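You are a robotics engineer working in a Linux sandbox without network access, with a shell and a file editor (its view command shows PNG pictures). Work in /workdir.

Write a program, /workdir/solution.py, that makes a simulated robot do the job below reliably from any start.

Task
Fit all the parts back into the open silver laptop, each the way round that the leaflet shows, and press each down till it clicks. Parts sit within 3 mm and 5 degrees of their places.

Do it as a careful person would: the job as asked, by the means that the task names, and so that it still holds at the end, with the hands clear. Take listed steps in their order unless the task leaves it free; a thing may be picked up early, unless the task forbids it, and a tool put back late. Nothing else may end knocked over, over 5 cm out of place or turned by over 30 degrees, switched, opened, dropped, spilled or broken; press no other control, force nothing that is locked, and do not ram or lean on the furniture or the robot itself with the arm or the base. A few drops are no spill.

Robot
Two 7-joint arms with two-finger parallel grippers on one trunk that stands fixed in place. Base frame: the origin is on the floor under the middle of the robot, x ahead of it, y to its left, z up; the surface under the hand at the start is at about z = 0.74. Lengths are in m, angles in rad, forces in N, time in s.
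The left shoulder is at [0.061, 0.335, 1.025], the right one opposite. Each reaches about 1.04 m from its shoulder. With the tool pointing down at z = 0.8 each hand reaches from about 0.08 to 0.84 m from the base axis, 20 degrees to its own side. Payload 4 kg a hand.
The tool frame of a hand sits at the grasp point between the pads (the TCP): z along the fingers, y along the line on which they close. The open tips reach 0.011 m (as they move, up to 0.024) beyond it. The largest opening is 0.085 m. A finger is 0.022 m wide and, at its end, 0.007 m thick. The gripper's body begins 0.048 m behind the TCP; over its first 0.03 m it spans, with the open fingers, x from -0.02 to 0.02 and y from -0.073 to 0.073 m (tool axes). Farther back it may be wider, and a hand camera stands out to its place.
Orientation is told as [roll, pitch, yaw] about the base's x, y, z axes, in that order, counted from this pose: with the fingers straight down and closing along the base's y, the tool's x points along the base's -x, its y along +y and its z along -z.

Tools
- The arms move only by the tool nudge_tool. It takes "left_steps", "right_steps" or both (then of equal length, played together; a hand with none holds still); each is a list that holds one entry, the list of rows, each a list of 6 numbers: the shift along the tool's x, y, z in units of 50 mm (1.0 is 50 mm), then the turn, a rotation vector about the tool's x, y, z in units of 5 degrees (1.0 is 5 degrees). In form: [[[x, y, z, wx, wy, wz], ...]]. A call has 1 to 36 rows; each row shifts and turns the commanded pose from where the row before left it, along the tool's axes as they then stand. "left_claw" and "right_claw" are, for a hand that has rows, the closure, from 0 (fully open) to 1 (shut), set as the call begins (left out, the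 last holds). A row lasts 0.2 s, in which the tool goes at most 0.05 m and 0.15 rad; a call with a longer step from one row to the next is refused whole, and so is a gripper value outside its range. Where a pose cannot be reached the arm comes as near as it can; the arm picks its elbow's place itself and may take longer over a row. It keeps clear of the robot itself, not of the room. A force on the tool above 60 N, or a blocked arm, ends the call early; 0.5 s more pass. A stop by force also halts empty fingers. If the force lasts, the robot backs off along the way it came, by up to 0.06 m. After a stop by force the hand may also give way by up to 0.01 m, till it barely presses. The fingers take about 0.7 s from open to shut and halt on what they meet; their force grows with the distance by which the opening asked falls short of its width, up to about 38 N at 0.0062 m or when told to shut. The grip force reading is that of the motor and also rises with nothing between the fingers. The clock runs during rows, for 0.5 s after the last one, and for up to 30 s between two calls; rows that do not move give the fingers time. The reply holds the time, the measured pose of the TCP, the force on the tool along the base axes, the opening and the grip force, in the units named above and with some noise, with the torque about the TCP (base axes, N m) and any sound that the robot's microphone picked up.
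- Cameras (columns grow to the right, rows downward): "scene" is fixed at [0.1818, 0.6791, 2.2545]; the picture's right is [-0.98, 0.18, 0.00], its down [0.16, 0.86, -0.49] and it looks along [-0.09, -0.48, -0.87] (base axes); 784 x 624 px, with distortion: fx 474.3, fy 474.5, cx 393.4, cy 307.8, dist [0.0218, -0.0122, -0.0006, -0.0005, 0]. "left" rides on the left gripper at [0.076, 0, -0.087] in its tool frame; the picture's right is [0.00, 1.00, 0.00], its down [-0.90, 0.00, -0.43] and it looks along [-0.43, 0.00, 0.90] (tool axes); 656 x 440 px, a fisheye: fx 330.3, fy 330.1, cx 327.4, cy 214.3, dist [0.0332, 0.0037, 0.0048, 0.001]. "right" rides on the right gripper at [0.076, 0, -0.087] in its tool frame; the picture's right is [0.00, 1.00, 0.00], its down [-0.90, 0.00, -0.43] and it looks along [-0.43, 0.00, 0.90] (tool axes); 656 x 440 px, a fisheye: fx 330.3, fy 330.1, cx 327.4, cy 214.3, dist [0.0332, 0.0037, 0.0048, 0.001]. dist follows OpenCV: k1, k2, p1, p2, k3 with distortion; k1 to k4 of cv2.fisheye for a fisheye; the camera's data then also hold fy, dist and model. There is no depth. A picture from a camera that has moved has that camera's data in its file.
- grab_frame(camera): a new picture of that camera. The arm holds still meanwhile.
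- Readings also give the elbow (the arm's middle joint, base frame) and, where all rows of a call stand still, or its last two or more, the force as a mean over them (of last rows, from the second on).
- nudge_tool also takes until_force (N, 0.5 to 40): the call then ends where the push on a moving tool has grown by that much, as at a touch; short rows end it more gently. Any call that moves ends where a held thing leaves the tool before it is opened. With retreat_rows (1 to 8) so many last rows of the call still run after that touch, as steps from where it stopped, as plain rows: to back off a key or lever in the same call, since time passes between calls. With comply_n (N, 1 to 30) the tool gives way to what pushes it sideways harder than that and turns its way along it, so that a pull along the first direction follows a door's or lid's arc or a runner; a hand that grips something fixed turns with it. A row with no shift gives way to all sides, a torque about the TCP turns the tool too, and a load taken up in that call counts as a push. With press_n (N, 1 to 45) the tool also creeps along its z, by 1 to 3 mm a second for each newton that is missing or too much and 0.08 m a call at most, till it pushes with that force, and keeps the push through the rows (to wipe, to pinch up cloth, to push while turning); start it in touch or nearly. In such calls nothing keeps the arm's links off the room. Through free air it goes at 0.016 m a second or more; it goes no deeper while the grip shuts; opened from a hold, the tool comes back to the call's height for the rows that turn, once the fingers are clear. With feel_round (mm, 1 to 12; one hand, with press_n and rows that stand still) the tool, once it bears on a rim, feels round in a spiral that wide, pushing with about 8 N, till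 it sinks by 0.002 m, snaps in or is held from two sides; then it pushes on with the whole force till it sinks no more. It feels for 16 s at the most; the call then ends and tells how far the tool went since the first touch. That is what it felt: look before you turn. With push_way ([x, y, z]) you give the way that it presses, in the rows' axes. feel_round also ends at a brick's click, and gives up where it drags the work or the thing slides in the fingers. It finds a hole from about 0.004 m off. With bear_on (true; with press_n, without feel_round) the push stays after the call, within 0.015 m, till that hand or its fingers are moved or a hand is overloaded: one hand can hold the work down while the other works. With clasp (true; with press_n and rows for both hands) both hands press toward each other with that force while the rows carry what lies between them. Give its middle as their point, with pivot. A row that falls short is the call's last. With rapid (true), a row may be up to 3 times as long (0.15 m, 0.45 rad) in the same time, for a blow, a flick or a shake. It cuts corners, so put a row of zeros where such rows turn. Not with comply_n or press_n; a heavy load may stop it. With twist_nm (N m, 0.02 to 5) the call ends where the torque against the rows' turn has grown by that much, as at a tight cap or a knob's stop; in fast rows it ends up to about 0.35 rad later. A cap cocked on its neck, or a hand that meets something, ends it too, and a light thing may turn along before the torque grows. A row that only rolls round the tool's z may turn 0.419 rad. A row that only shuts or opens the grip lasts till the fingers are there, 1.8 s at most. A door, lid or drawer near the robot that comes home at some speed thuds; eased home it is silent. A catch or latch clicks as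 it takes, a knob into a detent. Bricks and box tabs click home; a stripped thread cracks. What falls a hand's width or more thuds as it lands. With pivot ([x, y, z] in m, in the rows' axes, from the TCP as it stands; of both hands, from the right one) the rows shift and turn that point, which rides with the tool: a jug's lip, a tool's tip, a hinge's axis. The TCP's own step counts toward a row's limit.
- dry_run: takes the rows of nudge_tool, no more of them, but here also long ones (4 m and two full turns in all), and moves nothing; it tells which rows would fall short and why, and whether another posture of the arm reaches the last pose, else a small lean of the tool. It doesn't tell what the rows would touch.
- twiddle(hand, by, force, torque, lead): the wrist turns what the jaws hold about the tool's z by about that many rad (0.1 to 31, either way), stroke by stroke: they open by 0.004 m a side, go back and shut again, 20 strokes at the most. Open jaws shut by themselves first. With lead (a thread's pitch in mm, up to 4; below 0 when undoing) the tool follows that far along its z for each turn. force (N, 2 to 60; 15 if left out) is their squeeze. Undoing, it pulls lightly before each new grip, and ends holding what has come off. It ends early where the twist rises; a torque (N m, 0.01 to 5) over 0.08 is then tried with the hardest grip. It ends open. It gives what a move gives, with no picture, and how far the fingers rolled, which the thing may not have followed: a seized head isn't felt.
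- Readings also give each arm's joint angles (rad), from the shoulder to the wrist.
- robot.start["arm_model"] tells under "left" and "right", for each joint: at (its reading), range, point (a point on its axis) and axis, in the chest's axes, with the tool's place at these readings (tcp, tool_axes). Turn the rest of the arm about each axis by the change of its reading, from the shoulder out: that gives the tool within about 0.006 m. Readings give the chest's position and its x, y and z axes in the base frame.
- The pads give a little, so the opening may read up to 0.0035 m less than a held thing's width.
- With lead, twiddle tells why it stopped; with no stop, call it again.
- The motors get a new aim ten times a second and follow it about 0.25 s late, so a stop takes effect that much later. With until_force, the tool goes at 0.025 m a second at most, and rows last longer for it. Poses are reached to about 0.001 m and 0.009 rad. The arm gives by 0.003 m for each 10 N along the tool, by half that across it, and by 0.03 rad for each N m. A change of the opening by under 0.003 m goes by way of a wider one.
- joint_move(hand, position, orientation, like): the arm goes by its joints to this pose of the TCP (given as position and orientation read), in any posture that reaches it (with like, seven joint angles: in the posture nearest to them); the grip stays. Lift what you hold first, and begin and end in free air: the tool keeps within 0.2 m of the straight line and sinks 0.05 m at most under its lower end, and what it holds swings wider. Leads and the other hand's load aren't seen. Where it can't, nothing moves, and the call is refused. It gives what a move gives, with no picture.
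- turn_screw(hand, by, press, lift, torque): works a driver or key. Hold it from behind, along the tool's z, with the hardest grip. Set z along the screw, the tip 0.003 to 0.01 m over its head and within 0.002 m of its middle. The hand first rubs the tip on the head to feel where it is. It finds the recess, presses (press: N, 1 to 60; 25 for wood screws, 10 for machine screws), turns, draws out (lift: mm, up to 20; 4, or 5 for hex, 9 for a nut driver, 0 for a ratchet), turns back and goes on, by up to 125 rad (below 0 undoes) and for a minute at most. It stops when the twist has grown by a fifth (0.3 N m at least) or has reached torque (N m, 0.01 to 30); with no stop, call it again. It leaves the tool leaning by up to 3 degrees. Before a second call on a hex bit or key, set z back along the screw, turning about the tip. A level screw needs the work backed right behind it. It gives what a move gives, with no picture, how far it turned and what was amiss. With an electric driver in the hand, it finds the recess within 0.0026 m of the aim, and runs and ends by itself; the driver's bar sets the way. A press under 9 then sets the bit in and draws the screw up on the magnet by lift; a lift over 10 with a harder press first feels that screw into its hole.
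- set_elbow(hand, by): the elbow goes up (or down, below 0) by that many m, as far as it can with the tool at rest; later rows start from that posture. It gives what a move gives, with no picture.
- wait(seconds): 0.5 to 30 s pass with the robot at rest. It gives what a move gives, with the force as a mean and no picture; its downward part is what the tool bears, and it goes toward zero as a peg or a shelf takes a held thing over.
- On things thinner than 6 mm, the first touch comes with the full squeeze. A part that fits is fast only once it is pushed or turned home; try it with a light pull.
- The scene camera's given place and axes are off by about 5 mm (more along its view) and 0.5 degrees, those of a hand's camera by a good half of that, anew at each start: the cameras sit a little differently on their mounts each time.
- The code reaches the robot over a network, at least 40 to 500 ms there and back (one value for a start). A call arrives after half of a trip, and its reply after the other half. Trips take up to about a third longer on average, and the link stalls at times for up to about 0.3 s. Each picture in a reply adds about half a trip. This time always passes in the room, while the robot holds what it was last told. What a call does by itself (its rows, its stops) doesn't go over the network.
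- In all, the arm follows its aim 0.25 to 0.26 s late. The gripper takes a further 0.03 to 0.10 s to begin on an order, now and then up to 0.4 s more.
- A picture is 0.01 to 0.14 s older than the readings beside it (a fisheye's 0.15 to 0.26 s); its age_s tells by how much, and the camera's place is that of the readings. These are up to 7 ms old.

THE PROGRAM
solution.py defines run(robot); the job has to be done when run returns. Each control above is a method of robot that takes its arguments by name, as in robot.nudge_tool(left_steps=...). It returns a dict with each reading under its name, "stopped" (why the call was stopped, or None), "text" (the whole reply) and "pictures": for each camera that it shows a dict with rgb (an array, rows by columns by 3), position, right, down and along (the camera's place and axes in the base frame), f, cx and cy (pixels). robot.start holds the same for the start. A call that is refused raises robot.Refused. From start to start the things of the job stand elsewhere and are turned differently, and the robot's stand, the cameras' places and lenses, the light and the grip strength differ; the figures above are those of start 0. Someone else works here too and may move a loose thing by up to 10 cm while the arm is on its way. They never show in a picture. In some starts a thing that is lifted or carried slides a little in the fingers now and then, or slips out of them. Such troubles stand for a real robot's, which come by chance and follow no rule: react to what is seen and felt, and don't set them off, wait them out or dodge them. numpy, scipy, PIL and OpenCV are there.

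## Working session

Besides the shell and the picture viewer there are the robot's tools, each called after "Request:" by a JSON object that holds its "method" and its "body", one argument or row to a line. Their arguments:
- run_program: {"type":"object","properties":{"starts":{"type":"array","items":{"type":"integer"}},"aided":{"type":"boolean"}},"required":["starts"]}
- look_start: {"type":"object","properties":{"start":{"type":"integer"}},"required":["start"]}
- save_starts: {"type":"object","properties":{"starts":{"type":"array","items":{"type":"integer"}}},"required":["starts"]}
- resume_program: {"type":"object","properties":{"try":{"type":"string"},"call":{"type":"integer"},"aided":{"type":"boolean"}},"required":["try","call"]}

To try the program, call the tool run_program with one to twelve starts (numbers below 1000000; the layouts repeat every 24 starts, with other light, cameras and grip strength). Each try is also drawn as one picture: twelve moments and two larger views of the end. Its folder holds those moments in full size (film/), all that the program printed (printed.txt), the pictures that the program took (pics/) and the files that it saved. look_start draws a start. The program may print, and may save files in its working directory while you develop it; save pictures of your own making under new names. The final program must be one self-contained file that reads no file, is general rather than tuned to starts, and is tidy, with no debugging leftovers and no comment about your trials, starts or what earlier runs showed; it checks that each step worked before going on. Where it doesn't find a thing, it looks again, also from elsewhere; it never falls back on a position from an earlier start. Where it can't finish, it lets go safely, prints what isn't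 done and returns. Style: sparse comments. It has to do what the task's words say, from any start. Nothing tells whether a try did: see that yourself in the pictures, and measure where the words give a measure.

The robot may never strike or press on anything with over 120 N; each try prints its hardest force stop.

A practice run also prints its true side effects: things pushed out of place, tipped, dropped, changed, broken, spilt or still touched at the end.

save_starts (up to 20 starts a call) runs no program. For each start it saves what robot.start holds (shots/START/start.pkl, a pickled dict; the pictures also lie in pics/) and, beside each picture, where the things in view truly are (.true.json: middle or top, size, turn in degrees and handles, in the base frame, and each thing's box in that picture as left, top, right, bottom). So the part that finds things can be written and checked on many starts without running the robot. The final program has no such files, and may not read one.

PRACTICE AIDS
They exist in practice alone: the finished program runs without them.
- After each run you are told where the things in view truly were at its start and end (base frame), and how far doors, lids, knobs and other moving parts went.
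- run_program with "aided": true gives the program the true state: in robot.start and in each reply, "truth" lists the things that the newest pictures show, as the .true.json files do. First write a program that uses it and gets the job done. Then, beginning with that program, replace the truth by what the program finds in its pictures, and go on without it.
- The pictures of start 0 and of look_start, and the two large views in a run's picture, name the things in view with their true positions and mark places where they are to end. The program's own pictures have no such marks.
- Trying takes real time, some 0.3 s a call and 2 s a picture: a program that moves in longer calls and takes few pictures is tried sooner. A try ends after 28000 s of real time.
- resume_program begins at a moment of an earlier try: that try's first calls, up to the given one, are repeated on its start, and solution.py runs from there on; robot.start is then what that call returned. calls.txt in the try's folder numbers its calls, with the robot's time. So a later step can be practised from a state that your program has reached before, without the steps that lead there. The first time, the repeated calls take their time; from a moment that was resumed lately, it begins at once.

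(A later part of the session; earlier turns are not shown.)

```bash
cd /workdir && cat dev/p5_scene.py dev/p6_plan.py
```

```text
# What lies where.

LEAFLET = np.array([(x, y, z) for y in (-0.21, 0.21) for x, z in ((0, 0), (0.195, 0), (0.15, 0.265), (0.195, 0.265))])
REST_HEIGHT = 0.014
LEVELS = [(0, MAT), (REST_HEIGHT, PINK), (0.013, None)]
GLIMPSED, SURE = 0.6, 0.65


class Part:
    def __init__(self, kind):
        self.kind = self.side = kind
        self.place = self.last_seen = self.bay = None
        self.handled = self.pressed = False
        self.vain_searches = 0
        self.failures = Counter()

    @property
    def model(self):
        return self.side.model

    @contextlib.contextmanager
    def trying(self, hold):
        """Count a mishap against the hold, so that another one is preferred next time."""
        try:
            yield
        except Mishap:
            self.failures[hold.arm, hold.grip] += 1
            raise

    def turned_like(self, place, other):
        """Of the poses that look the same as place, the one that is turned most like other."""
        if other is None or self.side.symmetry == 1:
            return place
        turn = wrap(yaw_of(other) - yaw_of(place))
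        return place @ pose(yaw=turn - wrap(turn, np.pi) if self.side.symmetry == 2 else turn)

    def seen_at(self, place):
        place = place if tilt_of(place) > 0.04 else levelled(place)
        self.place = self.last_seen = self.turned_like(place, self.last_seen)

    def offset(self, place, other):
        """How far, seen from above, the part's corners lie apart in the two poses."""
        return np.linalg.norm((apply(place, self.model.corners) - apply(other, self.model.corners))[:, :2], axis=1).max()


def footprint(model, place, margin=0.0):
    counts = ((model.high - model.low + 2 * margin) / 0.012).astype(int) + 2
    xs, ys = map(np.linspace, model.low - margin, model.high + margin, counts)
    return apply(place, [(x, y, 0) for x in xs for y in ys])


def covers(model, place, points, margin=0.0):
    local = apply(inv(place), points)[..., :2]
    return ((local > model.low - margin) & (local < model.high + margin)).all(-1)


def patches(mask, size):
    """What is left of a mask without all that is narrower than size."""
    return cv2.morphologyEx(mask.astype(np.uint8), cv2.MORPH_OPEN, np.ones((size, size))) > 0


class Scene:
    CENTRE, REACH, MAPPED, CELL_SIZE = (0.6, 0, BENCH_Z), (0.42, 0.65), (0.55, 0.8), 0.005

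    def __init__(self):
        self.parts = [Part(kind) for kind in LEAFLET_ORDER for _ in kind.bays]
        self.laptop = self.leaflet = None
        self.cells = top_view([], self.CENTRE, self.MAPPED, self.CELL_SIZE)[0]
        self.bare = np.zeros(self.cells.shape[:2], bool)
        self.foreign = ~self.bare

    def seat(self, bay):
        return self.laptop @ pose(np.multiply(bay, MM))

    def open_bays(self, kind):
        return [bay for bay in kind.bays if all(part.bay != bay for part in self.parts)]

    def loose(self, but=None):
        return [part for part in self.parts if part is not but and not part.bay and part.place is not None]

    def lies_at(self, height, place):
        return (abs(place[2, 3] - BENCH_Z - height) < 0.0025 and tilt_of(place) < 0.01
                and not covers(LAPTOP, self.laptop, place[:3, 3]))

    def fit_laptop(self, views, guesses, slack=LYING):
        found = NOTHING
        for guess, spans in itertools.product(guesses, (NARROW, BROAD)):
            bodies = [apply(guess, part.model.corners + np.multiply(part.bay, MM)) for part in self.parts if part.bay]
            place, support = fit([clearest(views, LAPTOP, guess).without(bodies)], LAPTOP, guess, slack, spans=spans)
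            found = best_of([found, Sighting(support, place)])
        if found.merit > GLIMPSED:
            self.laptop = pose((*found.place[:2, 3], BENCH_Z), yaw_of(found.place))
        return found.merit > GLIMPSED

    def find_laptop(self, views):
        fitted = [Face(face.outline + part.bay[:2], face.z, face.colour, None)
                  for part in self.parts if part.bay for face in part.model.faces]
        guesses = match(views, Model(14, LAPTOP.faces + fitted, piece=50), self.CENTRE, (0.3, 0.4), 0.004,
                        np.radians(range(0, 360, 3)), MAT, shown=0.25)
        return self.fit_laptop(views, [guess for _, guess in itertools.islice(guesses, 3)], ANYHOW)

    def find_leaflet(self, views):
        score, place = next(match(views, LEAFLET_EDGE, (0.78, 0, BENCH_Z), (0.22, 0.4), 0.004,
                                  np.radians(np.arange(-36, 37, 1.5)), None, shown=0.5))
        if score > 0.6:
            self.leaflet = place
        return score > 0.6

    def find_part(self, part, views, centre=CENTRE, reach=REACH, levels=LEVELS, least=GLIMPSED):
        def allowed(place):
            return (self.on_map(self.foreign, apply(place, part.model.dots)).mean() < 0.4
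                    and all(apart(place, twin) > 0.02 for twin in twins))

        def borne(place):
            on_mat = self.on_map(self.bare, place[:3, 3]).all() and not covers(LAPTOP, self.laptop, place[:3, 3])
            return allowed(place) and on_mat == (place[2, 3] == BENCH_Z)

        twins = [self.seat(bay) for bay in part.kind.bays if bay not in self.open_bays(part.kind)]
        twins += [other.place for other in self.loose(part) if other.kind is part.kind]
        views, count = self.past_leaflet(views), 1
        if max(reach) > 0.05:
            self.map_mat(views, 0.08)
            count = 4
        sightings = [(recognise(views, part.kind, centre, reach, levels, count, allowed), part.kind)]
        if part.handled and (side := UNDERSIDES.get(part.kind.name)):
            sightings.append((recognise_underside(views, side, centre, reach, 2 * count, borne), side))
        found, side = max(sightings, key=lambda pair: pair[0].merit)
        if part.last_seen is not None and len(views) == 1 and (side is part.kind or found.merit < least):
            merit, place = sight(views[0], part.kind.model, part.last_seen, LYING)
            found, side = best_of([sightings[0][0], Sighting(merit + 0.1 * (not part.failures), place)]), part.kind
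        if found.merit > least:
            part.side = side
            part.seen_at(found.place)
            self.bare |= covers(part.model, part.place, self.cells, 0.016) & self.lies_at(0, part.place)
        return found.merit > least

    def past_leaflet(self, views):
        return [view.without([apply(self.leaflet, LEAFLET)]) for view in views]

    def map_mat(self, views, width):
        """Note the bare mat. All else that is wider than width stays foreign: the floor and other people's work."""
        image = top_view(views, self.CENTRE, self.MAPPED, self.CELL_SIZE)[1]
        red, green, blue = image.transpose(2, 0, 1)
        mat = (green > 1.05 * np.maximum(red, blue)) & (green < 1.35 * np.minimum(red, blue)) & (green > 60)
        labels = cv2.connectedComponents((~patches(~patches(mat, 3), 3)).astype(np.uint8), connectivity=4)[1]
        self.bare |= (labels > 0) & (np.bincount(labels.ravel())[labels] > 400)
        self.bare |= covers(LAPTOP, self.laptop, self.cells, 0.016)
        self.foreign &= patches(~self.bare, round(width / self.CELL_SIZE) | 1)

    def on_map(self, values, points):
        cells = (np.reshape(points, (1, -1, 3)) - self.cells[0, 0])[..., :2] / self.CELL_SIZE
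        return sample(values.astype(np.float32), cells)

    def find_parts(self, views):
        self.map_mat(self.past_leaflet(views), 0.19)
        beside = [view.without([apply(self.laptop, LAPTOP.corners[::2])]) for view in views]
        for part in self.parts:
            self.find_part(part, beside, levels=LEVELS[:2])

    def room(self, part):
        """A function that gives the least distance of points from anything on the mat but this part."""
        free = self.bare & ~covers(LAPTOP, self.laptop, self.cells)
        for other in self.loose(part):
            free &= ~covers(other.model, other.place, self.cells)
        distance = cv2.distanceTransform(free.astype(np.uint8), cv2.DIST_L2, 5) * self.CELL_SIZE
        return lambda points: self.on_map(distance, points).min()

    def headroom(self):
        """A function that tells how far balls in a hand's frame stay over what may stand on foreign ground."""
        depth = cv2.distanceTransform(self.foreign.astype(np.uint8), cv2.DIST_L2, 5) * self.CELL_SIZE
        skyline = BENCH_Z + np.minimum(3 * (depth - 0.01), 0.14)

        def over(hand, balls):
            points = apply(hand, balls[:, :3])
            return (points[:, 2] - balls[:, 3] - self.on_map(skyline, points)).min()
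        return over

    def clearance(self, hand, balls):
        """How far balls given in the hand's frame stay off the leaflet and its prop."""
        if self.leaflet is None:
            return 1.0
        x, y, z = apply(inv(self.leaflet) @ hand, balls[:, :3]).T
        outside = np.max([0.5 * z - 0.866 * x, z - 0.265, x - 0.195], 0)
        beside = np.abs(y) - 0.21
        gaps = np.hypot(np.maximum(outside, 0), np.maximum(beside, 0)) + np.minimum(np.maximum(outside, beside), 0)
        return (gaps - balls[:, 3]).min()


# Planning. Costs are about one for every six degrees that the hand leans.

# A way to hold a part; frame is the hand's pose in the part's frame.
Hold = namedtuple('Hold', 'cost arm grip frame')
# The next thing to do with a part: 'insert' it in bay or 'shift' it, both to place;
# or 'rake' or 'overturn' it, where place is the hand's last pose.
Move = namedtuple('Move', 'cost action hold place bay', defaults=[None])
CARRY_Z = BENCH_Z + 0.053
OFF_LEAFLET = 0.005
TAKING_PITCH, LEAVING_PITCH = 58, -56
NEVER = np.inf


def cheapest(options, count=None):
    return sorted((option for option in options if option[0] < NEVER), key=lambda option: option[0])[:count]


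def grip_frame(grip, pitch):
    """The hand leaning about its closing line, with the tips' lower corner at the grip's height."""
    corner = np.sign(pitch) * FINGER
    inset = corner * (1 - abs(pitch) / 45) if grip.width else 0
    return (pose(np.multiply((grip.x, grip.y, grip.tips), MM), np.radians(grip.turn))
            @ pose((inset, 0, 0), lean=(0, np.radians(pitch))) @ pose((-corner, 0, tip_depth(grip.width * MM))))


def wide(grip):
    return min(grip.width * MM + 0.012, WIDEST)


def hovering(hand, place):
    return shifted(hand, z=max(CARRY_Z - place[2, 3], 0.03))


class Planner:
    def __init__(self, scene, arms):
        self.scene, self.arms = scene, arms

    def margin(self, arm, hand, balls=hand_balls(WIDEST)):
        return min(arm.ease(hand), self.scene.clearance(hand, balls) - OFF_LEAFLET)

    def route(self, arm, end, balls):
        """The most direct way that stays in reach, off the leaflet and high over other people's things."""
        def tucked(hand, farthest, lift):
            distance, bearing, _ = arm.wrist(hand)
            lift += max(0, (balls[:, :3] @ hand[2, :3]).min() - balls[:, 2].min())
            twist = np.clip(arm.posture(hand)[2], 0.4, 2 * np.pi - 0.4)
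            return arm.under_wrist(np.clip(distance, 0.4, farthest), bearing, hand[2, 3] + lift,
                                   bearing + arm.side * twist)

        def passable(hand):
            return arm.ease(hand) > min(0, arm.ease(start), arm.ease(end)) - 0.004 and (
                self.scene.clearance(hand, balls) > min(0.02, *(
                    0.8 * self.scene.clearance(stop, balls) + 0.05 * apart(stop, hand) - 0.001 for stop in (start, end))))

        start, headroom = arm.aim, self.scene.headroom()
        detours, paths = [[]], []
        for farthest, lift in ((0.68, 0.01), (0.56, 0.01), (0.66, 0.1), (0.5, 0.1)):
            ends = [tucked(hand, farthest, lift) for hand in (start, end)]
            detours += [ends[:1], ends[1:], ends]
        for detour in detours:
            stops = [start, *detour, end]
            path = [hand for a, b in zip(stops, stops[1:]) for hand in arm.swing(a, b)]
            if all(passable(hand) for a, b in zip([start, *path], path) for hand in (blend(a, b, 0.5), b)):
                gaps = [headroom(hand, balls) for hand in (start, *path)]
                if min(gaps) > min(0, gaps[0], gaps[-1]) - 0.01:
                    return path
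                paths.append((-min(gaps), path))
        if not paths:
            raise Mishap('no clear way for the hand')
        return cheapest(paths)[0][1]

    def reach(self, hold, model, place, spare=0.0):
        """Cost and pose of the hand for a part at place; far out the part may be canted a little."""
        arm = hold.arm
        if arm.ease(place @ hold.frame) < -0.04:
            return NEVER, None
        turn, balls = pose(yaw=yaw_of(hold.frame)), hand_balls(wide(hold.grip))
        best = NEVER, None
        for roll in (0, 1.5, -1.5, 3, -3, 4.5, -4.5, 6, -6, 9, -9, 12, -12):
            canted = turn @ pose(lean=(np.radians(roll), 0)) @ turn.T
            heights = apply(canted, model.corners[::2])[:, 2]
            cost = 0.3 * abs(roll) + 900 * np.ptp(heights)
            if np.ptp(heights) > 0.005 or cost >= best[0]:
                break
            hand = shifted(place @ canted @ hold.frame, z=-heights.min())
            above = hovering(hand, place)
            if min(arm.ease(hand), arm.ease(above)) < spare:
                continue
            gap = min(self.scene.clearance(one, balls) for one in np.linspace(hand, above, 7))
            cost += 400 * max(0, 0.015 - gap) + 15 * max(0, abs((hand @ LENS)[1, 3]) - 0.42)
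            cost += max(0, abs(arm.posture(hand)[2] - np.pi) - 2.2)
            if gap > OFF_LEAFLET and cost < best[0]:
                best = cost, hand
        return best

    def is_shallow(self, part, grip):
        """Whether the fingers cannot reach below a thin board as they should; only their corners will bite."""
        return grip.tips < 0 and not self.scene.lies_at(REST_HEIGHT, part.place)

    def holds(self, part, grips, pitches=range(-20, 45, 4)):
        for plain in grips:
            ways = [(arm, plain._replace(turn=plain.turn + turn)) for arm in self.arms for turn in (0, 180)]
            shallow = self.is_shallow(part, plain)
            dislike = plain.cost + 2 * shallow + 2.2 * sum(part.failures[way] for way in ways)
            for (arm, grip), pitch in itertools.product(ways, pitches):
                if abs(pitch) >= 12 or not shallow:
                    cost = dislike + max(pitch / 6, -pitch / 4) + part.failures[arm, grip]
                    yield Hold(cost, arm, grip, grip_frame(grip, pitch))

    def effort(self, arm, hand):
        return 0.15 * abs(arm.posture(hand)[2] - arm.posture(arm.aim)[2]) + min(2 * angle_between(hand, arm.aim), 0.5)

    def seats(self, part):
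        return [(bay, self.scene.seat(bay) @ pose(yaw=2 * np.pi * k / part.kind.symmetry))
                for bay in self.scene.open_bays(part.kind) for k in range(part.kind.symmetry)]

    def bay_under(self, part):
        """The bay in which the part already lies, the right way round, or None."""
        return next((bay for bay, seat in self.seats(part) if part.side is part.kind
                     and part.offset(part.turned_like(part.place, seat), seat) < 2.5 * MM), None)

    def picks(self, part):
        """All holds, each with the cost of taking the part with it."""
        for hold in self.holds(part, part.side.grips):
            cost, hand = self.reach(hold, part.model, levelled(part.place))
            yield hold.cost + cost + (0 if hand is None else self.effort(hold.arm, hand)), hold

    def next_move(self, part):
        moves = self.fitting_moves(part) if part.side is part.kind else self.righting_moves(part)
        if not moves:
            raise Mishap('it lies out of reach')
        return cheapest(moves)[0]

    def fitting_moves(self, part):
        """Straight into a bay if one hold serves at both ends, else by way of a better place on the mat."""
        def suits(place):
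            return any(self.reach(put, part.model, place, 0.005)[0] < 0.7 for _, put in puts)

        picks, puts, direct = list(self.picks(part)), [], []
        for pick, hold in picks:
            put, bay, seat = min(((self.reach(hold, part.model, seat)[0], bay, seat) for bay, seat in self.seats(part)),
                                 key=lambda option: option[0])
            puts.append((hold.cost + put, hold))
            direct.append(Move(pick + put, 'insert', hold, seat, bay))
        puts, moves = cheapest(puts, 4), cheapest(direct, 1)
        if not puts:
            raise Mishap('its bay is out of reach')
        puts = [put for put in puts if put[0] < puts[0][0] + 1.5]
        for cost, hold in cheapest(picks, 5):
            cost = cost - 0.7 * hold.cost + puts[0][0] + 3
            if all(cost < move.cost for move in moves):
                moves += [Move(cost, 'shift', hold, place) for place in self.stopover(part, hold, suits)]
        if all(move.cost > puts[0][0] + 7 for move in moves):
            moves += [move._replace(cost=puts[0][0] + max(7, move.cost - 4)) for move in self.rakes(part)]
        return moves

    def righting_moves(self, part):
        """A part that lies upside down is taken with the hand leaning far one way and let go leaning the other."""
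        def has_room(hold, place):
            cost, hand = self.reach(hold, part.model, place, 0.004)
            if cost > 0.7:
                return False
            balls = hand_balls(wide(hold.grip))
            points = apply(hand, balls[:, :3])
            margin = 0.01 if place is part.place else 0.02
            return room(points[points[:, 2] - balls[:, 3] < BENCH_Z + 0.03]) > margin and headroom(hand, balls) > 0

        room, headroom = self.scene.room(part), self.scene.headroom()
        takes = cheapest(self.holds(part, [grip for grip in part.side.grips if not grip.cost], [TAKING_PITCH]))
        for hold in (hold for hold in takes if has_room(hold, part.place)):
            leave = hold._replace(frame=grip_frame(hold.grip, LEAVING_PITCH))
            for place in self.stopover(part, leave, functools.partial(has_room, leave)):
                return [Move(hold.cost, 'overturn', hold, place @ leave.frame)]
        for cost, hold in cheapest(self.picks(part), 3):
            for place in self.stopover(part, hold, lambda place: any(has_room(take, place) for take in takes)):
                return [Move(cost, 'shift', hold, place)]
        return []

    def stopover(self, part, hold, suits=lambda place: True):
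        """A free place that suits, if there is one, where this hold can leave the part."""
        room, model = self.scene.room(part), part.model
        spots = [spot for spot in self.scene.cells[::6, ::6].reshape(-1, 3) if spot[0] > 0.3 and room(spot[None]) > 0.04]
        spots.sort(key=lambda spot: np.linalg.norm(spot - part.place[:3, 3]) - 3 * min(room(spot[None]), 0.09))
        for spot, turn in itertools.product(spots, sorted(range(-150, 181, 30), key=abs)):
            place = pose(spot, yaw_of(part.place) + np.radians(turn))
            if (hold.arm.ease(place @ hold.frame) > 0.004 and room(footprint(model, place)) > 0.028
                    and self.reach(hold, model, place, 0.004)[0] < 0.7 and suits(place)):
                return [place]
        return []

    def rakes(self, part):
        """The best way, if any, to draw a part nearer with the finger tips set down behind it."""
        room, model, moves = self.scene.room(part), part.model, []
        holds = [hold for hold in self.holds(part, part.kind.grips) if tilt_of(hold.frame) < 0.5]
        for arm, turn in itertools.product(self.arms, range(0, 360, 90)):
            side = pose(yaw=np.radians(turn))
            x, y, _ = apply(side.T, model.corners).T
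            middle = apply(side, (x.min() - 0.021, y.mean(), 0)) / MM
            grip = Grip(*middle[:2], turn, np.clip(0.7 * np.ptp(y) / MM - 12, 1, 70), 3.5, 0)
            frames = [grip_frame(grip, pitch) for pitch in range(4, 56, 4)]
            behind = apply(part.place @ side, [(x.min() - 0.02, y.mean() + k * grip.width * MM, 0) for k in (-0.5, 0.5)])

            def best_hold(place):
                options = (Hold(tilt_of(frame) * 10, arm, grip, frame) for frame in frames)
                options = (hold._replace(cost=hold.cost + self.reach(hold, model, place)[0]) for hold in options)
                return next(iter(cheapest(options)), None)

            start = best_hold(levelled(part.place))
            if start is None or room(behind) < 0.01 or part.place[2, 3] > BENCH_Z + 0.004:
                continue
            for length, veer in itertools.product((0.04, 0.07, 0.1, 0.13, 0.16), (0, 0.35, -0.35)):
                way = (part.place @ side)[:3, :3] @ (length * np.cos(veer), length * np.sin(veer), 0)
                end = shifted(part.place, *way)
                pushed = end @ side @ pose((0.01, 0, 0)) @ side.T
                swept = np.vstack([footprint(model, shifted(part.place, *way * k)) for k in (0.25, 0.5, 0.75, 1)])
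                if room(swept) > 0.008 and room(footprint(model, end)) > 0.018 and (finish := best_hold(pushed)):
                    gain = arm.wrist(part.place)[0] - arm.wrist(end)[0]
                    after = min(40 - 100 * gain if gain > 0.03 else NEVER,
                                *(hold.cost + self.reach(hold, model, end)[0] for hold in holds))
                    moves.append(Move(start.cost + 20 * length + 3 * abs(veer) + after, 'rake', start,
                                      pushed @ finish.frame))
        return cheapest(moves, 1)

    def press_pose(self, part, spot):
        """An arm, and the pose of its hand with the shut tips on a spot of the part."""
        options = []
        for hold in self.holds(part, [Grip(*spot[:2], turn, 0, spot[2], 0) for turn in (0, 45, 90, 135)]):
            arm, hand = hold.arm, part.place @ hold.frame
            if all(self.margin(arm, one, hand_balls(0)) > 0 for one in (hand, hovering(hand, part.place))):
                options.append((hold.cost + 6 * self.effort(arm, hand) + 10 * apart(arm.aim, hand), arm, hand))
        if not options:
            raise Mishap('it cannot be reached to press it')
        return cheapest(options)[0][1:]

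    def vantage(self, arm, point, height):
        """A pose from which the camera sees the point well, or None."""
        options = []
        for yaw, pitch in itertools.product(np.radians(range(0, 360, 20)), np.radians((0, 12, 24, 36))):
            hand = pose(yaw=yaw, lean=(0, pitch))
            sight_line = apply(hand, (0.3, 0, -1))
            hand[:3, 3] = point + height * sight_line / sight_line[2] - (hand @ LENS)[:3, 3]
            for back in (0, 0.05, 0.1, 0.15):
                distance, bearing, _ = arm.wrist(hand)
                near = arm.under_wrist(distance - back, bearing, hand[2, 3], yaw, (0, pitch))
                if self.margin(arm, near) > 0.004:
                    options.append((4 * pitch + 30 * back + 3 * self.effort(arm, near), near))
        return next((hand for _, hand in cheapest(options)), None)
```

```bash
cd /workdir && cat dev/p7_job.py; cat dev/rec.py
```

```text
# The job.

SURVEYS = [[(0.62, 0.28), (0.38, 0.3)], [(0.68, 0.44), (0.66, 0.12), (0.36, 0.1)]]
SQUEEZE = 0.006
AT_LIMIT = -0.005


class Job:
    def __init__(self, robot):
        readings = dict(robot.start)
        self.arms = [Arm(robot, name, readings) for name in ('left', 'right')]
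        self.views = [arm.view(robot.start['pictures'][arm.name]) for arm in self.arms]
        self.scene = Scene()
        self.planner = Planner(self.scene, self.arms)
        self.part = self.hold = None

    def balls(self, arm, opening=None):
        balls = hand_balls(round(opening or arm.read('opening'), 3))
        if self.hold is None or self.hold.arm is not arm:
            return balls
        return np.vstack([balls, np.c_[apply(inv(self.hold.frame), self.part.model.corners), np.zeros(8)]])

    def go(self, arm, end, opening=None):
        # The readings slowly correct what is known of the commanded pose.
        arm.aim = blend(arm.aim, arm.hand, 0.3)
        stopped = arm.play(self.planner.route(arm, end, self.balls(arm, opening)) + [end] * 2, opening)
        if stopped:
            arm.play(arm.line(shifted(arm.aim, z=0.05)))
            raise Mishap(stopped)
        if np.linalg.norm((arm.hand - end)[:3, 3]) > 0.012 or angle_between(arm.hand, end) > 0.05:
            arm.aim = arm.hand
            raise Mishap('the arm fell short of its aim')

    def park(self, arm):
        aside = arm.under_wrist(0.38, 0.9 * arm.side, 0.98, 3.1 * arm.side)
        if apart(arm.aim, aside) > 0.02:
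            self.go(arm, aside)

    def travel(self, arm, end, opening=None):
        self.park(next(other for other in self.arms if other is not arm))
        self.go(arm, end, opening)

    def look(self, arm):
        """A view with the part in the hand masked out."""
        view = arm.look()
        return view.without([apply(view.hand @ inv(self.hold.frame), self.part.model.corners)] if self.hold else [])

    def survey(self, stations):
        views = []
        for arm in self.arms:
            for x, y in stations:
                hand = pose((x, y * arm.side, 1.04))
                self.go(arm, hand @ pose(yaw=arm.wrist(hand)[1] + 0.4 * arm.side), 0.07)
                views.append(arm.look())
            self.park(arm)
        return views

    def prepare(self):
        scene = self.scene
        for arm, view in zip(self.arms, self.views):
            arm.balance = white_balance(view)
            view.image *= arm.balance
        for stations in SURVEYS:
            self.views += self.survey(stations)
            if scene.find_laptop(self.views) and scene.find_leaflet(self.views):
                break
        else:
            raise Mishap('the laptop and its leaflet were not found')
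        for arm in reversed(self.arms):
            self.calibrate(arm)
        scene.leaflet = fit(self.views, SHEET, scene.leaflet, LYING)[0]
        scene.find_parts(self.views)

    def circle(self, arm):
        """Views of the laptop from three sides."""
        distance, bearing, _ = arm.wrist(self.scene.laptop)
        views = []
        for twist in (0.8, 2.7, 4.6):
            hand = arm.under_wrist(np.clip(distance, 0.45, 0.65), bearing, 0.86, bearing + arm.side * twist)
            self.travel(arm, hand @ pose((0.03, 0, 0)), WIDEST)
            views.append(arm.look())
        return views

    def calibrate(self, arm):
        """Find how the camera sits on its mount."""
        for _ in range(3):
            views = self.circle(arm)
            self.scene.find_laptop(views[-1:]) or self.scene.find_laptop(views)
            place, _ = fit(views, LAPTOP, self.scene.laptop, LYING, arm.mount, BROAD)
            if all(fit([view], LAPTOP, place, [0.01] * 6, spans=[2.5])[1] > GLIMPSED for view in views):
                self.scene.laptop = place
                return
            arm.mount[:] = 0
        raise Mishap('the laptop was not seen clearly')

    def inspect(self):
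        """Look the laptop over; a part that is not seen in its bay counts as not fitted."""
        scene = self.scene
        views = self.circle(min(self.arms, key=lambda arm: arm.wrist(scene.laptop)[0]))
        if not (scene.fit_laptop(views, [scene.laptop]) or scene.find_laptop(views)):
            raise Mishap('the laptop was not seen clearly for the last check')
        scene.fit_laptop(views, [scene.laptop])
        for part in scene.parts:
            seat = scene.seat(part.bay)
            found = best_of(sight(view, part.model, seat, LYING) for view in views)
            if found is not NOTHING and (found.merit < 0.45 or apart(found.place, seat) > 3 * MM):
                part.bay = part.place = None

    def search(self, part):
        """Look round where the part was last seen, then all over the bench."""
        if part.last_seen is not None:
            point = np.r_[part.last_seen[:2, 3], BENCH_Z]
            near, far = sorted(self.arms, key=lambda arm: arm.wrist(part.last_seen)[0] + apart(arm.aim, part.last_seen))
            for arm, height in ((near, 0.24), (far, 0.2)):
                hand = self.planner.vantage(arm, point, height)
                if hand is not None:
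                    self.travel(arm, hand, WIDEST)
                    if self.scene.find_part(part, [arm.look()], point, (0.28, 0.28)):
                        return
        for stations in SURVEYS:
            views = self.survey(stations)
            self.scene.find_laptop(views)
            if self.scene.find_part(part, views):
                return
        part.vain_searches += 1
        raise Mishap('it was not found')

    def approach(self, part):
        """Hover over the part until a close look agrees with the plan; gives the move and the hand's pose."""
        for _ in range(4):
            if part.place is None:
                self.search(part)
            planned, side, move = part.place, part.side, self.planner.next_move(part)
            arm = move.hold.arm
            hand = self.planner.reach(move.hold, part.model, levelled(planned))[1]
            with part.trying(move.hold):
                self.travel(arm, hovering(hand, planned), wide(move.hold.grip))
            view, part.place = arm.look(), None
            if not self.scene.find_part(part, [view], planned[:3, 3], (0.02, 0.02), least=SURE):
                part.failures[arm, move.hold.grip] += 0.4
                self.scene.find_part(part, [view], planned[:3, 3], (0.13, 0.13), least=SURE)
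            elif part.side is side and part.offset(planned, part.place) < 0.012 and abs((planned - part.place)[2, 3]) < 0.008:
                if not any(self.scene.lies_at(height, part.place) for height in (0, REST_HEIGHT)):
                    self.triangulate(part, arm, view)
                hand = self.planner.reach(move.hold, part.model, part.place, AT_LIMIT)[1]
                if hand is not None:
                    return move, hand
        part.place = part.last_seen = None
        raise Mishap('it was not seen clearly')

    def triangulate(self, part, arm, view):
        """Find the height and tilt of a part that lies on other things, with a view from each side."""
        views, home = [view], arm.aim
        for side in (0.06, -0.06):
            hand = shifted(home, *side * home[:2, 1])
            if self.planner.margin(arm, hand) > 0:
                self.go(arm, hand)
                views.append(arm.look())
        self.go(arm, home)
        place, support = fit(views, part.model, part.place, ANYHOW)
        if support > GLIMPSED:
            part.seen_at(place)

    def sink(self, arm, hand, leeway):
        """Lower the open fingers to their pose; they may be held up by leeway at most."""
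        near = shifted(hand, z=0.014)
        start = shifted(hand, z=max(arm.aim[2, 3] - hand[2, 3] - 0.015, 0.014))
        path = arm.line(start, 0.005) + between(start, near, 0.005) + between(near, shifted(hand, z=0.001), 0.0025)
        touched = arm.play(path, until_force=5)
        for _ in range(4):
            miss = (hand - arm.hand)[:3, 3]
            if touched or (abs(miss[2]) < 0.7 * MM and np.hypot(*miss[:2]) < 1.6 * MM):
                break
            touched = arm.play([shifted(arm.aim, *0.7 * miss)], until_force=5)
        if arm.hand[2, 3] - hand[2, 3] > max(leeway, 1.5 * MM):
            raise Mishap('the fingers met something on the way down')

    def grasp(self, part, hold, hand):
        arm, grip = hold.arm, hold.grip
        part.handled, part.pressed = True, False
        doubt = 0 if sum(part.failures.values()) < 2 else 3
        cant = abs(hand[:3, 1] @ part.place[:3, 2]) * grip.width
        deeper = 1.5 * self.planner.is_shallow(part, grip)
        hand = shifted(hand, z=-(np.clip(grip.tips - 1.5, 0, cant / 2) + deeper) * MM)
        self.sink(arm, hand, part.model.top - (grip.tips + 2.5 - doubt - deeper) * MM)
        frame = inv(part.place) @ arm.hand
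        slide = (frame - hold.frame)[:3, 3]
        arm.play([arm.aim] * 2, grip.width * MM - SQUEEZE)
        self.hold = hold._replace(frame=shifted(hold.frame, *slide - hold.frame[:3, 1] * (slide @ hold.frame[:3, 1])))
        if abs(arm.read('opening') - grip.width * MM) > (1.5 + doubt) * MM:
            self.release(0.012)
            raise Mishap('the fingers did not close on it as they should')

    def release(self, play=0.005):
        arm = self.hold.arm
        self.part.place = self.part.last_seen = levelled(arm.hand @ inv(self.hold.frame))
        opening, self.hold = max(arm.read('opening'), self.hold.grip.width * MM) + play, None
        arm.play([arm.aim] * 3, opening)
        arm.follow(arm.line(shifted(arm.aim, z=0.025), 0.009))

    def lowest(self, arm, hand):
        balls = self.balls(arm)
        return (apply(hand, balls[:, :3])[:, 2] - balls[:, 3]).min()

    def rise(self, arm, height=CARRY_Z):
        missing = height - 0.003 - self.lowest(arm, arm.aim)
        if missing > 0.009:
            arm.follow(arm.line(shifted(arm.aim, z=missing)))

    def rake(self, part, move, hand):
        arm = move.hold.arm
        self.sink(arm, hand, 0.002)
        end = shifted(move.place, z=(arm.aim - hand)[2, 3])
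        stopped = arm.play(arm.line(end, 0.005), until_force=12)
        part.place = part.last_seen = shifted(part.place, *0.9 * (arm.hand - hand)[:2, 3])
        self.rise(arm)
        if stopped:
            raise Mishap('it would not slide')

    def carry(self, place):
        hand = self.planner.reach(self.hold, self.part.model, place, AT_LIMIT)[1]
        if hand is None:
            raise Mishap('its place cannot be reached with this hold')
        self.rise(self.hold.arm)
        self.travel(self.hold.arm, hovering(hand, place))
        return hand

    def set_down(self, place):
        arm, hand = self.hold.arm, self.carry(place)
        near = shifted(hand, z=0.008)
        arm.play(arm.line(near, 0.005) + between(near, shifted(hand, z=-0.004), 0.0015), until_force=3)
        if arm.hand[2, 3] - hand[2, 3] > 0.007:
            self.scene.bare &= ~covers(self.part.model, place, self.scene.cells)
            raise Mishap('something lies where it was to be set down')
        self.release(0.01)

    def overturn(self, hand):
        arm = self.hold.arm
        hand = shifted(hand, z=BENCH_Z - 0.008 - self.lowest(arm, hand))
        self.rise(arm, BENCH_Z + 0.085)
        self.go(arm, shifted(hand, z=0.075))
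        arm.play(arm.line(hand, 0.004), until_force=3)
        self.release(0.016)
        self.part.place = None

    def check_hold(self, view):
        """See how the part sits in the fingers, for it may have slid."""
        hold, model = self.hold, self.part.model
        axes = pose(np.multiply((hold.grip.x, hold.grip.y, hold.grip.tips), MM), yaw_of(hold.frame))
        order = [1, 0, 2, 4, 3, 5] if hold.grip.turn % 180 else slice(None)
        expected = view.hand @ inv(hold.frame)
        place, support = fit([view], model, expected, GRIPPED[order])
        found = Sighting(support - 0.15 * max(0, apart(place, expected) / MM - 1), place)
        for sag, pitch in itertools.product((1, 3.5), (0, 0.15, -0.15)) if found.merit < 0.7 else ():
            guess = expected @ axes @ pose((0, 0, -sag * MM), lean=(0, pitch)) @ inv(axes)
            place, support = fit([view], model, guess, SLID[order])
            found = best_of([found, Sighting(support - 0.25, place)])
        if found.merit < 0.45:
            raise Mishap('it sits askew in the fingers')
        change = inv(expected) @ found.place
        if np.ptp(apply(change, model.corners[::2])[:, 2]) < 2 * MM:
            change = levelled(change @ pose((0, 0, model.height))) @ pose((0, 0, -model.height))
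        self.hold = hold._replace(frame=inv(change) @ hold.frame)

    def follow_laptop(self, arm):
        point = self.scene.laptop[:3, 3]
        for height in (0.2, 0.3):
            hand = self.planner.vantage(arm, point, height)
            if hand is not None:
                self.travel(arm, hand)
                if self.scene.find_laptop([self.look(arm)]):
                    return
        raise Mishap('the laptop is no longer seen')

    def insert(self, part, move):
        scene, arm = self.scene, move.hold.arm
        way_round = pose(yaw=yaw_of(move.place) - yaw_of(scene.laptop))
        for _ in range(4):
            planned = scene.seat(move.bay) @ way_round
            self.carry(planned)
            view = arm.look()
            self.check_hold(view)
            view = view.without([apply(view.hand @ inv(self.hold.frame), part.model.corners)])
            if scene.fit_laptop([view], [scene.laptop]):
                seat = scene.seat(move.bay) @ way_round
                hand = self.planner.reach(self.hold, part.model, seat, AT_LIMIT)[1]
                if hand is not None and apart(hand, arm.aim) < 0.02 and angle_between(hand, arm.aim) < 0.1:
                    break
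            elif not scene.find_laptop([view]):
                self.follow_laptop(arm)
        else:
            raise Mishap('its bay was not seen clearly')
        clicks = arm.clicks
        self.lower(part, hand)
        self.release()
        part.place = part.last_seen = seat
        if arm.clicks <= clicks and not self.press(part):
            raise Mishap('it did not click')
        part.bay = move.bay

    def lower(self, part, hand):
        """Bring the part down between the corner guides; the joints stick, so this may take a few goes."""
        arm, held = self.hold.arm, inv(self.hold.frame)
        clicks, near = arm.clicks, shifted(hand, z=0.011)
        path = arm.line(shifted(hand, z=0.022), 0.005) + between(shifted(hand, z=0.022), near, 0.004)
        for attempt in range(8):
            touched = arm.play(path + between(path[-1], shifted(path[-1], z=hand[2, 3] - path[-1][2, 3] - 0.006), 0.0011),
                               until_force=3)
            if arm.clicks > clicks:
                return
            if not self.holding() or 'left the tool' in str(touched):
                raise Mishap('it slipped out of the fingers')
            now = arm.hand
            if not touched:
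                return
            if now[2, 3] - hand[2, 3] < 1.5 * MM:
                if tilt_of(hand @ held) < 0.02:
                    arm.touch(0.005, 7)
                return
            if part.offset(now @ held, hand @ held) < (0.55 + 0.05 * attempt + 3 * part.model.radius) * MM:
                return
            lifted = shifted(arm.aim, z=0.003)
            turn = pose(yaw=0.6 * wrap(yaw_of(hand) - yaw_of(now)) if part.model.radius > 0.05 else 0)
            aimed = shifted(lifted, *0.6 * (hand - now)[:2, 3])
            aimed[:3, :3] = (turn @ aimed)[:3, :3]
            path = [lifted, aimed]

    def holding(self):
        return self.hold.arm.read('opening') > self.hold.grip.width * MM - SQUEEZE + 1.2 * MM

    def press(self, part):
        """Press the part with the shut finger tips; tells whether it clicked."""
        part.pressed = True
        for spot in part.kind.spots:
            arm, hand = self.planner.press_pose(part, spot)
            clicks = arm.clicks
            if angle_between(hand, arm.aim) > 0.3 or apart(hand, arm.aim) > 0.07:
                self.rise(arm)
                self.travel(arm, hovering(hand, part.place), 0.001)
            self.go(arm, shifted(hand, z=0.016), 0.001)
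            near = shifted(hand, z=0.007)
            arm.play(arm.line(near, 0.005) + between(near, shifted(hand, z=-0.009), 0.0013), until_force=7)
            if arm.clicks == clicks:
                arm.touch(0.012, 16)
            arm.follow(arm.line(shifted(arm.aim, z=0.032)))
            if arm.clicks > clicks:
                return True
        return False

    def is_fast(self, arm):
        """Try the gripped part with a light pull."""
        start = arm.hand
        return arm.touch(-0.006, 4.5) and self.holding() and arm.hand[2, 3] - start[2, 3] < 2.5 * MM

    def spare_clicks(self):
        """How many more catches were heard to take than parts are known to be fitted."""
        return sum(arm.clicks for arm in self.arms) - sum(bool(part.bay) for part in self.scene.parts)

    def advance(self, part):
        move, hand = self.approach(part)
        arm, bay = move.hold.arm, self.planner.bay_under(part)
        if bay and not part.pressed:
            if self.spare_clicks() > 0 or self.press(part):
                part.bay = bay
            return
        with part.trying(move.hold):
            if move.action == 'rake':
                self.rake(part, move, hand)
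                return
            self.grasp(part, move.hold, hand)
            if bay and self.is_fast(arm):
                part.bay = bay
                self.release()
            elif move.action == 'overturn':
                self.overturn(move.place)
            elif move.action == 'shift':
                self.set_down(move.place)
            else:
                self.insert(part, move)
            self.rise(arm)

    def let_go(self):
        """Leave the hands empty and raised, with a held part laid on the mat if that can be done."""
        part = self.part
        if self.hold and self.holding():
            with contextlib.suppress(Mishap):
                for place in self.planner.stopover(part, self.hold):
                    self.set_down(place)
        if self.hold and self.holding():
            self.hold.arm.touch(self.hold.arm.aim[2, 3] - BENCH_Z, 3, 0.003)
        with contextlib.suppress(Mishap):
            if self.hold:
                self.release(0.012)
                part.place = None
        for arm in self.arms:
            with contextlib.suppress(Mishap):
                self.rise(arm)

    def install(self, part):
        self.part = part
        for attempt in range(18):
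            if attempt % 4 == 3:
                part.place = None
            try:
                self.advance(part)
            except Mishap as mishap:
                print(f'{part.kind.name}: {mishap}')
                self.let_go()
            if part.bay:
                return
            if part.vain_searches == 3:
                break
        raise Mishap(f'the {part.kind.name} could not be fitted')

    def secure(self):
        """If a catch has popped open again, press the parts until it clicks."""
        for part in self.scene.parts:
            if self.spare_clicks() < 0:
                with contextlib.suppress(Mishap):
                    self.press(part)

    def missing(self):
        return [part for part in self.scene.parts if not part.bay]

    def work(self):
        self.prepare()
        for _ in range(2):
            for part in self.missing():
                self.install(part)
            self.secure()
            self.inspect()
            if not self.missing():
                return


def run(robot):
    job = Job(robot)
    try:
        job.work()
    except (Mishap, robot.Refused) as mishap:
        print(f'Stopping: {mishap}')
    with contextlib.suppress(Mishap, robot.Refused):
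        job.let_go()
        for arm in job.arms:
            job.park(arm)
    missing = [part.kind.name for part in job.missing()]
    print(f'Not fitted: {", ".join(missing)}' if missing else 'All parts have clicked home.')
import pickle as _pk, time as _tm
class Rec:
    def __init__(s,robot):
        s._r=robot; s.start=robot.start; s.Refused=robot.Refused; s.n=0; s.f=open('log.txt','w'); s.truth=None; s.t=0
    def __getattr__(s,name):
        fn=getattr(s._r,name)
        def call(**kw):
            s.n+=1
            try: r=fn(**kw)
            except s.Refused as e:
                s.f.write(f'#{s.n} {name} REFUSED {e}\n'); raise
            if r.get('truth'): s.truth=r['truth']
            s.t=r.get('time',s.t)
            if name=='grab_frame': s.f.write(f'#{s.n} grab {kw["camera"]} {r.get("heard") or ""}\n')
            elif name=='dry_run': s.f.write(f'#{s.n} dry {r["text"][:200]}\n')
            else:
                h='left' if 'left_steps' in kw or kw.get('hand')=='left' else 'right'
                rows=kw.get(h+'_steps',[[]])[0]
                o={k.replace(h+'_',''):(round(v,3) if isinstance(v,float) else v) for k,v in kw.items() if 'steps' not in k}
                ex={k:v for k,v in r.items() if not k.startswith(('left_','right_','chest','text','time','truth','pictures','left joints','right joints')) and v}
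                s.f.write(f'#{s.n} t={r["time"]} {h[0]} n={len(rows)} d={np.round(np.sum(rows,0)[:3]*50,1).tolist() if rows else ""} {o or ""} p={np.round(np.array(r[h+"_position"])*1e3,1).tolist()} o={r[h+"_orientation"]} F={r.get(h+"_mean force",r[h+"_ft_force"])} w={r[h+"_opening"]} g={r[h+"_grip_force"]} j={np.round(r[h+"_joint angles"],1).tolist()} {ex or ""}\n'.replace('the force on the tool changed by as much as was asked; the commanded pose now lies on the row\'s line, as far along as the tool got','touch'))
            s.f.flush()
            return r
        return call
    def log(s,*a): s.f.write('  '+' '.join(str(x) for x in a)+'\n'); s.f.flush()
def show(T): return '('+' '.join('%g'%(round(v,1)+0) for v in np.r_[T[:3,3]*1e3,np.degrees(lean_of(T)) if tilt_of(T)>.002 else [],np.degrees(yaw_of(T))])+')'
_view=Arm.view
def _newview(self,picture):
    v=_view(self,picture); _F.clear(); self.robot.f.write(f'#{self.robot.n} creep {show(inv(self.hand)@taken_from(picture))}\n'); n=self.robot.n or (998+(self.name=='right'))*10; v.n=n; v.truth=self.robot.truth
    cv2.imwrite(f'v{n:03d}.jpg',picture['rgb'][...,::-1],[cv2.IMWRITE_JPEG_QUALITY,97,cv2.IMWRITE_JPEG_SAMPLING_FACTOR,cv2.IMWRITE_JPEG_SAMPLING_FACTOR_444])
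    with open('views.pkl','ab') as f: _pk.dump(dict(n=n,arm=self.name,hand=v.hand,opening=self.read('opening'),mount=self.mount.copy(),balance=self.balance.copy(),truth=v.truth,pic={k:picture[k] for k in('f','fy','cx','cy','dist')}),f)
    return v
Arm.view=_newview
_R=[None]
def _log(*a): _R[0].log(*a)
def _wrap(owner,name,after):
    fn=owner[name] if isinstance(owner,dict) else getattr(owner,name)
    def w(*a,**k):
        try: r=fn(*a,**k)
        except Mishap as e:
            if not hasattr(e,'told'): e.told=1; _log('!!',name,e)
            raise
        try: s=after(r,*a,**k)
        except Exception as e: s=repr(e)
        if s: _log(name,s)
        return r
    if isinstance(owner,dict): owner[name]=w
    else: setattr(owner,name,w)
_NAMES=dict(zip([k.name for k in LEAFLET_ORDER],['blower fan','copper heat pipe','laptop ram board','yellow clock cell','wifi module','charging board','blue port board','slim disk','laptop speaker','flat battery']))
def _true(name,near=None):
    L=[t for t in _R[0].truth or [] if t['name']==_NAMES.get(name,name)]
    if near is not None: L=sorted(L,key=lambda t:np.linalg.norm(t['centre']-near[:3,3]))[:1]
    return ' '.join('T(%.0f %.0f %.0f %g t%s)'%(t['centre'][0]*1e3,t['centre'][1]*1e3,t['foot_top_z'][0]*1e3,t['yaw'],t.get('tilt')) for t in L)
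_S=[]; _F=[]
_wrap(globals(),'sight',lambda r,*a,**k:_S.append(r))
_wrap(globals(),'fit',lambda r,*a,**k:_F.append(r[1]))
_wrap(globals(),'recognise',lambda r,v,kind,c,reach,*a,**k:f'{kind.name} r={reach[0]} {r.merit:.2f} {r.place is not None and show(r.place)} {_true(kind.name,r.place)}')
_wrap(globals(),'recognise_underside',lambda r,*a:f'{r.merit:.2f} {r.place is not None and show(r.place)}')
_wrap(Scene,'fit_laptop',lambda r,s,v,g,*a:f'{max(_F[-2*len(g):]):.2f} {r and show(s.laptop)}')
_wrap(Job,'calibrate',lambda r,j,a:f'{a.name} {np.round(a.mount*1e3,1).tolist()} {np.round(_F[-3:],2)} {show(j.scene.laptop)}')
_wrap(Job,'prepare',lambda r,j:f'leaflet {show(j.scene.leaflet)}'+str(cv2.imwrite('bare.png',j.scene.bare*np.uint8(255)))*0)
_wrap(Planner,'next_move',lambda m,p,part:f'== {part.kind.name} {m.action} {m.hold.arm.name} cost {m.cost:.1f} w={m.hold.grip.width} frame {show(m.hold.frame)} to {show(m.place)}')
_wrap(Job,'grasp',lambda r,j,*a:f'w={j.hold.arm.read("opening")} {show(j.hold.frame)}')
_wrap(Job,'check_hold',lambda r,j,v:f'{_F[0]:.2f} {max(_F):.2f} {show(j.hold.frame)} -> {show(v.hand@inv(j.hold.frame))} {_true(j.part.kind.name,v.hand)}')
_wrap(Job,'lower',lambda r,j,part,hand:f'clicks {j.hold.arm.clicks} {show(j.hold.frame@inv(hand)@j.hold.arm.hand@inv(j.hold.frame))}')
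_wrap(Job,'triangulate',lambda r,j,p,*a:f'{_F[-1]:.2f} {show(p.place)}')
_wrap(Job,'press',lambda r,*a:str(r))
def _saved(r,j,part):
    _pk.dump(dict(n=_R[0].n,laptop=j.scene.laptop,leaflet=j.scene.leaflet,bare=j.scene.bare,parts=[(p.place,p.last_seen,p.bay) for p in j.scene.parts],arms=[(a.mount,a.balance,a.aim) for a in j.arms]),open(f'state{_R[0].n}.pkl','wb'))
    return f'{part.kind.name} done at call {_R[0].n} t={_R[0].t}'
_wrap(Job,'install',_saved)
_wrap(Job,'inspect',lambda r,j:' '.join('%.2f/%.1f'%(b.merit,apart(b.place,p.last_seen)*1e3 if b.merit else 0) for k,p in enumerate(j.scene.parts) for b in [best_of(_S[-33:][3*k:3*k+3])]))
for _n in('advance','set_down','search','rake','let_go'): _wrap(Job,_n,lambda r,*a:None)
_run=run
def run(robot):
    _R[0]=Rec(robot); _run(_R[0])
```

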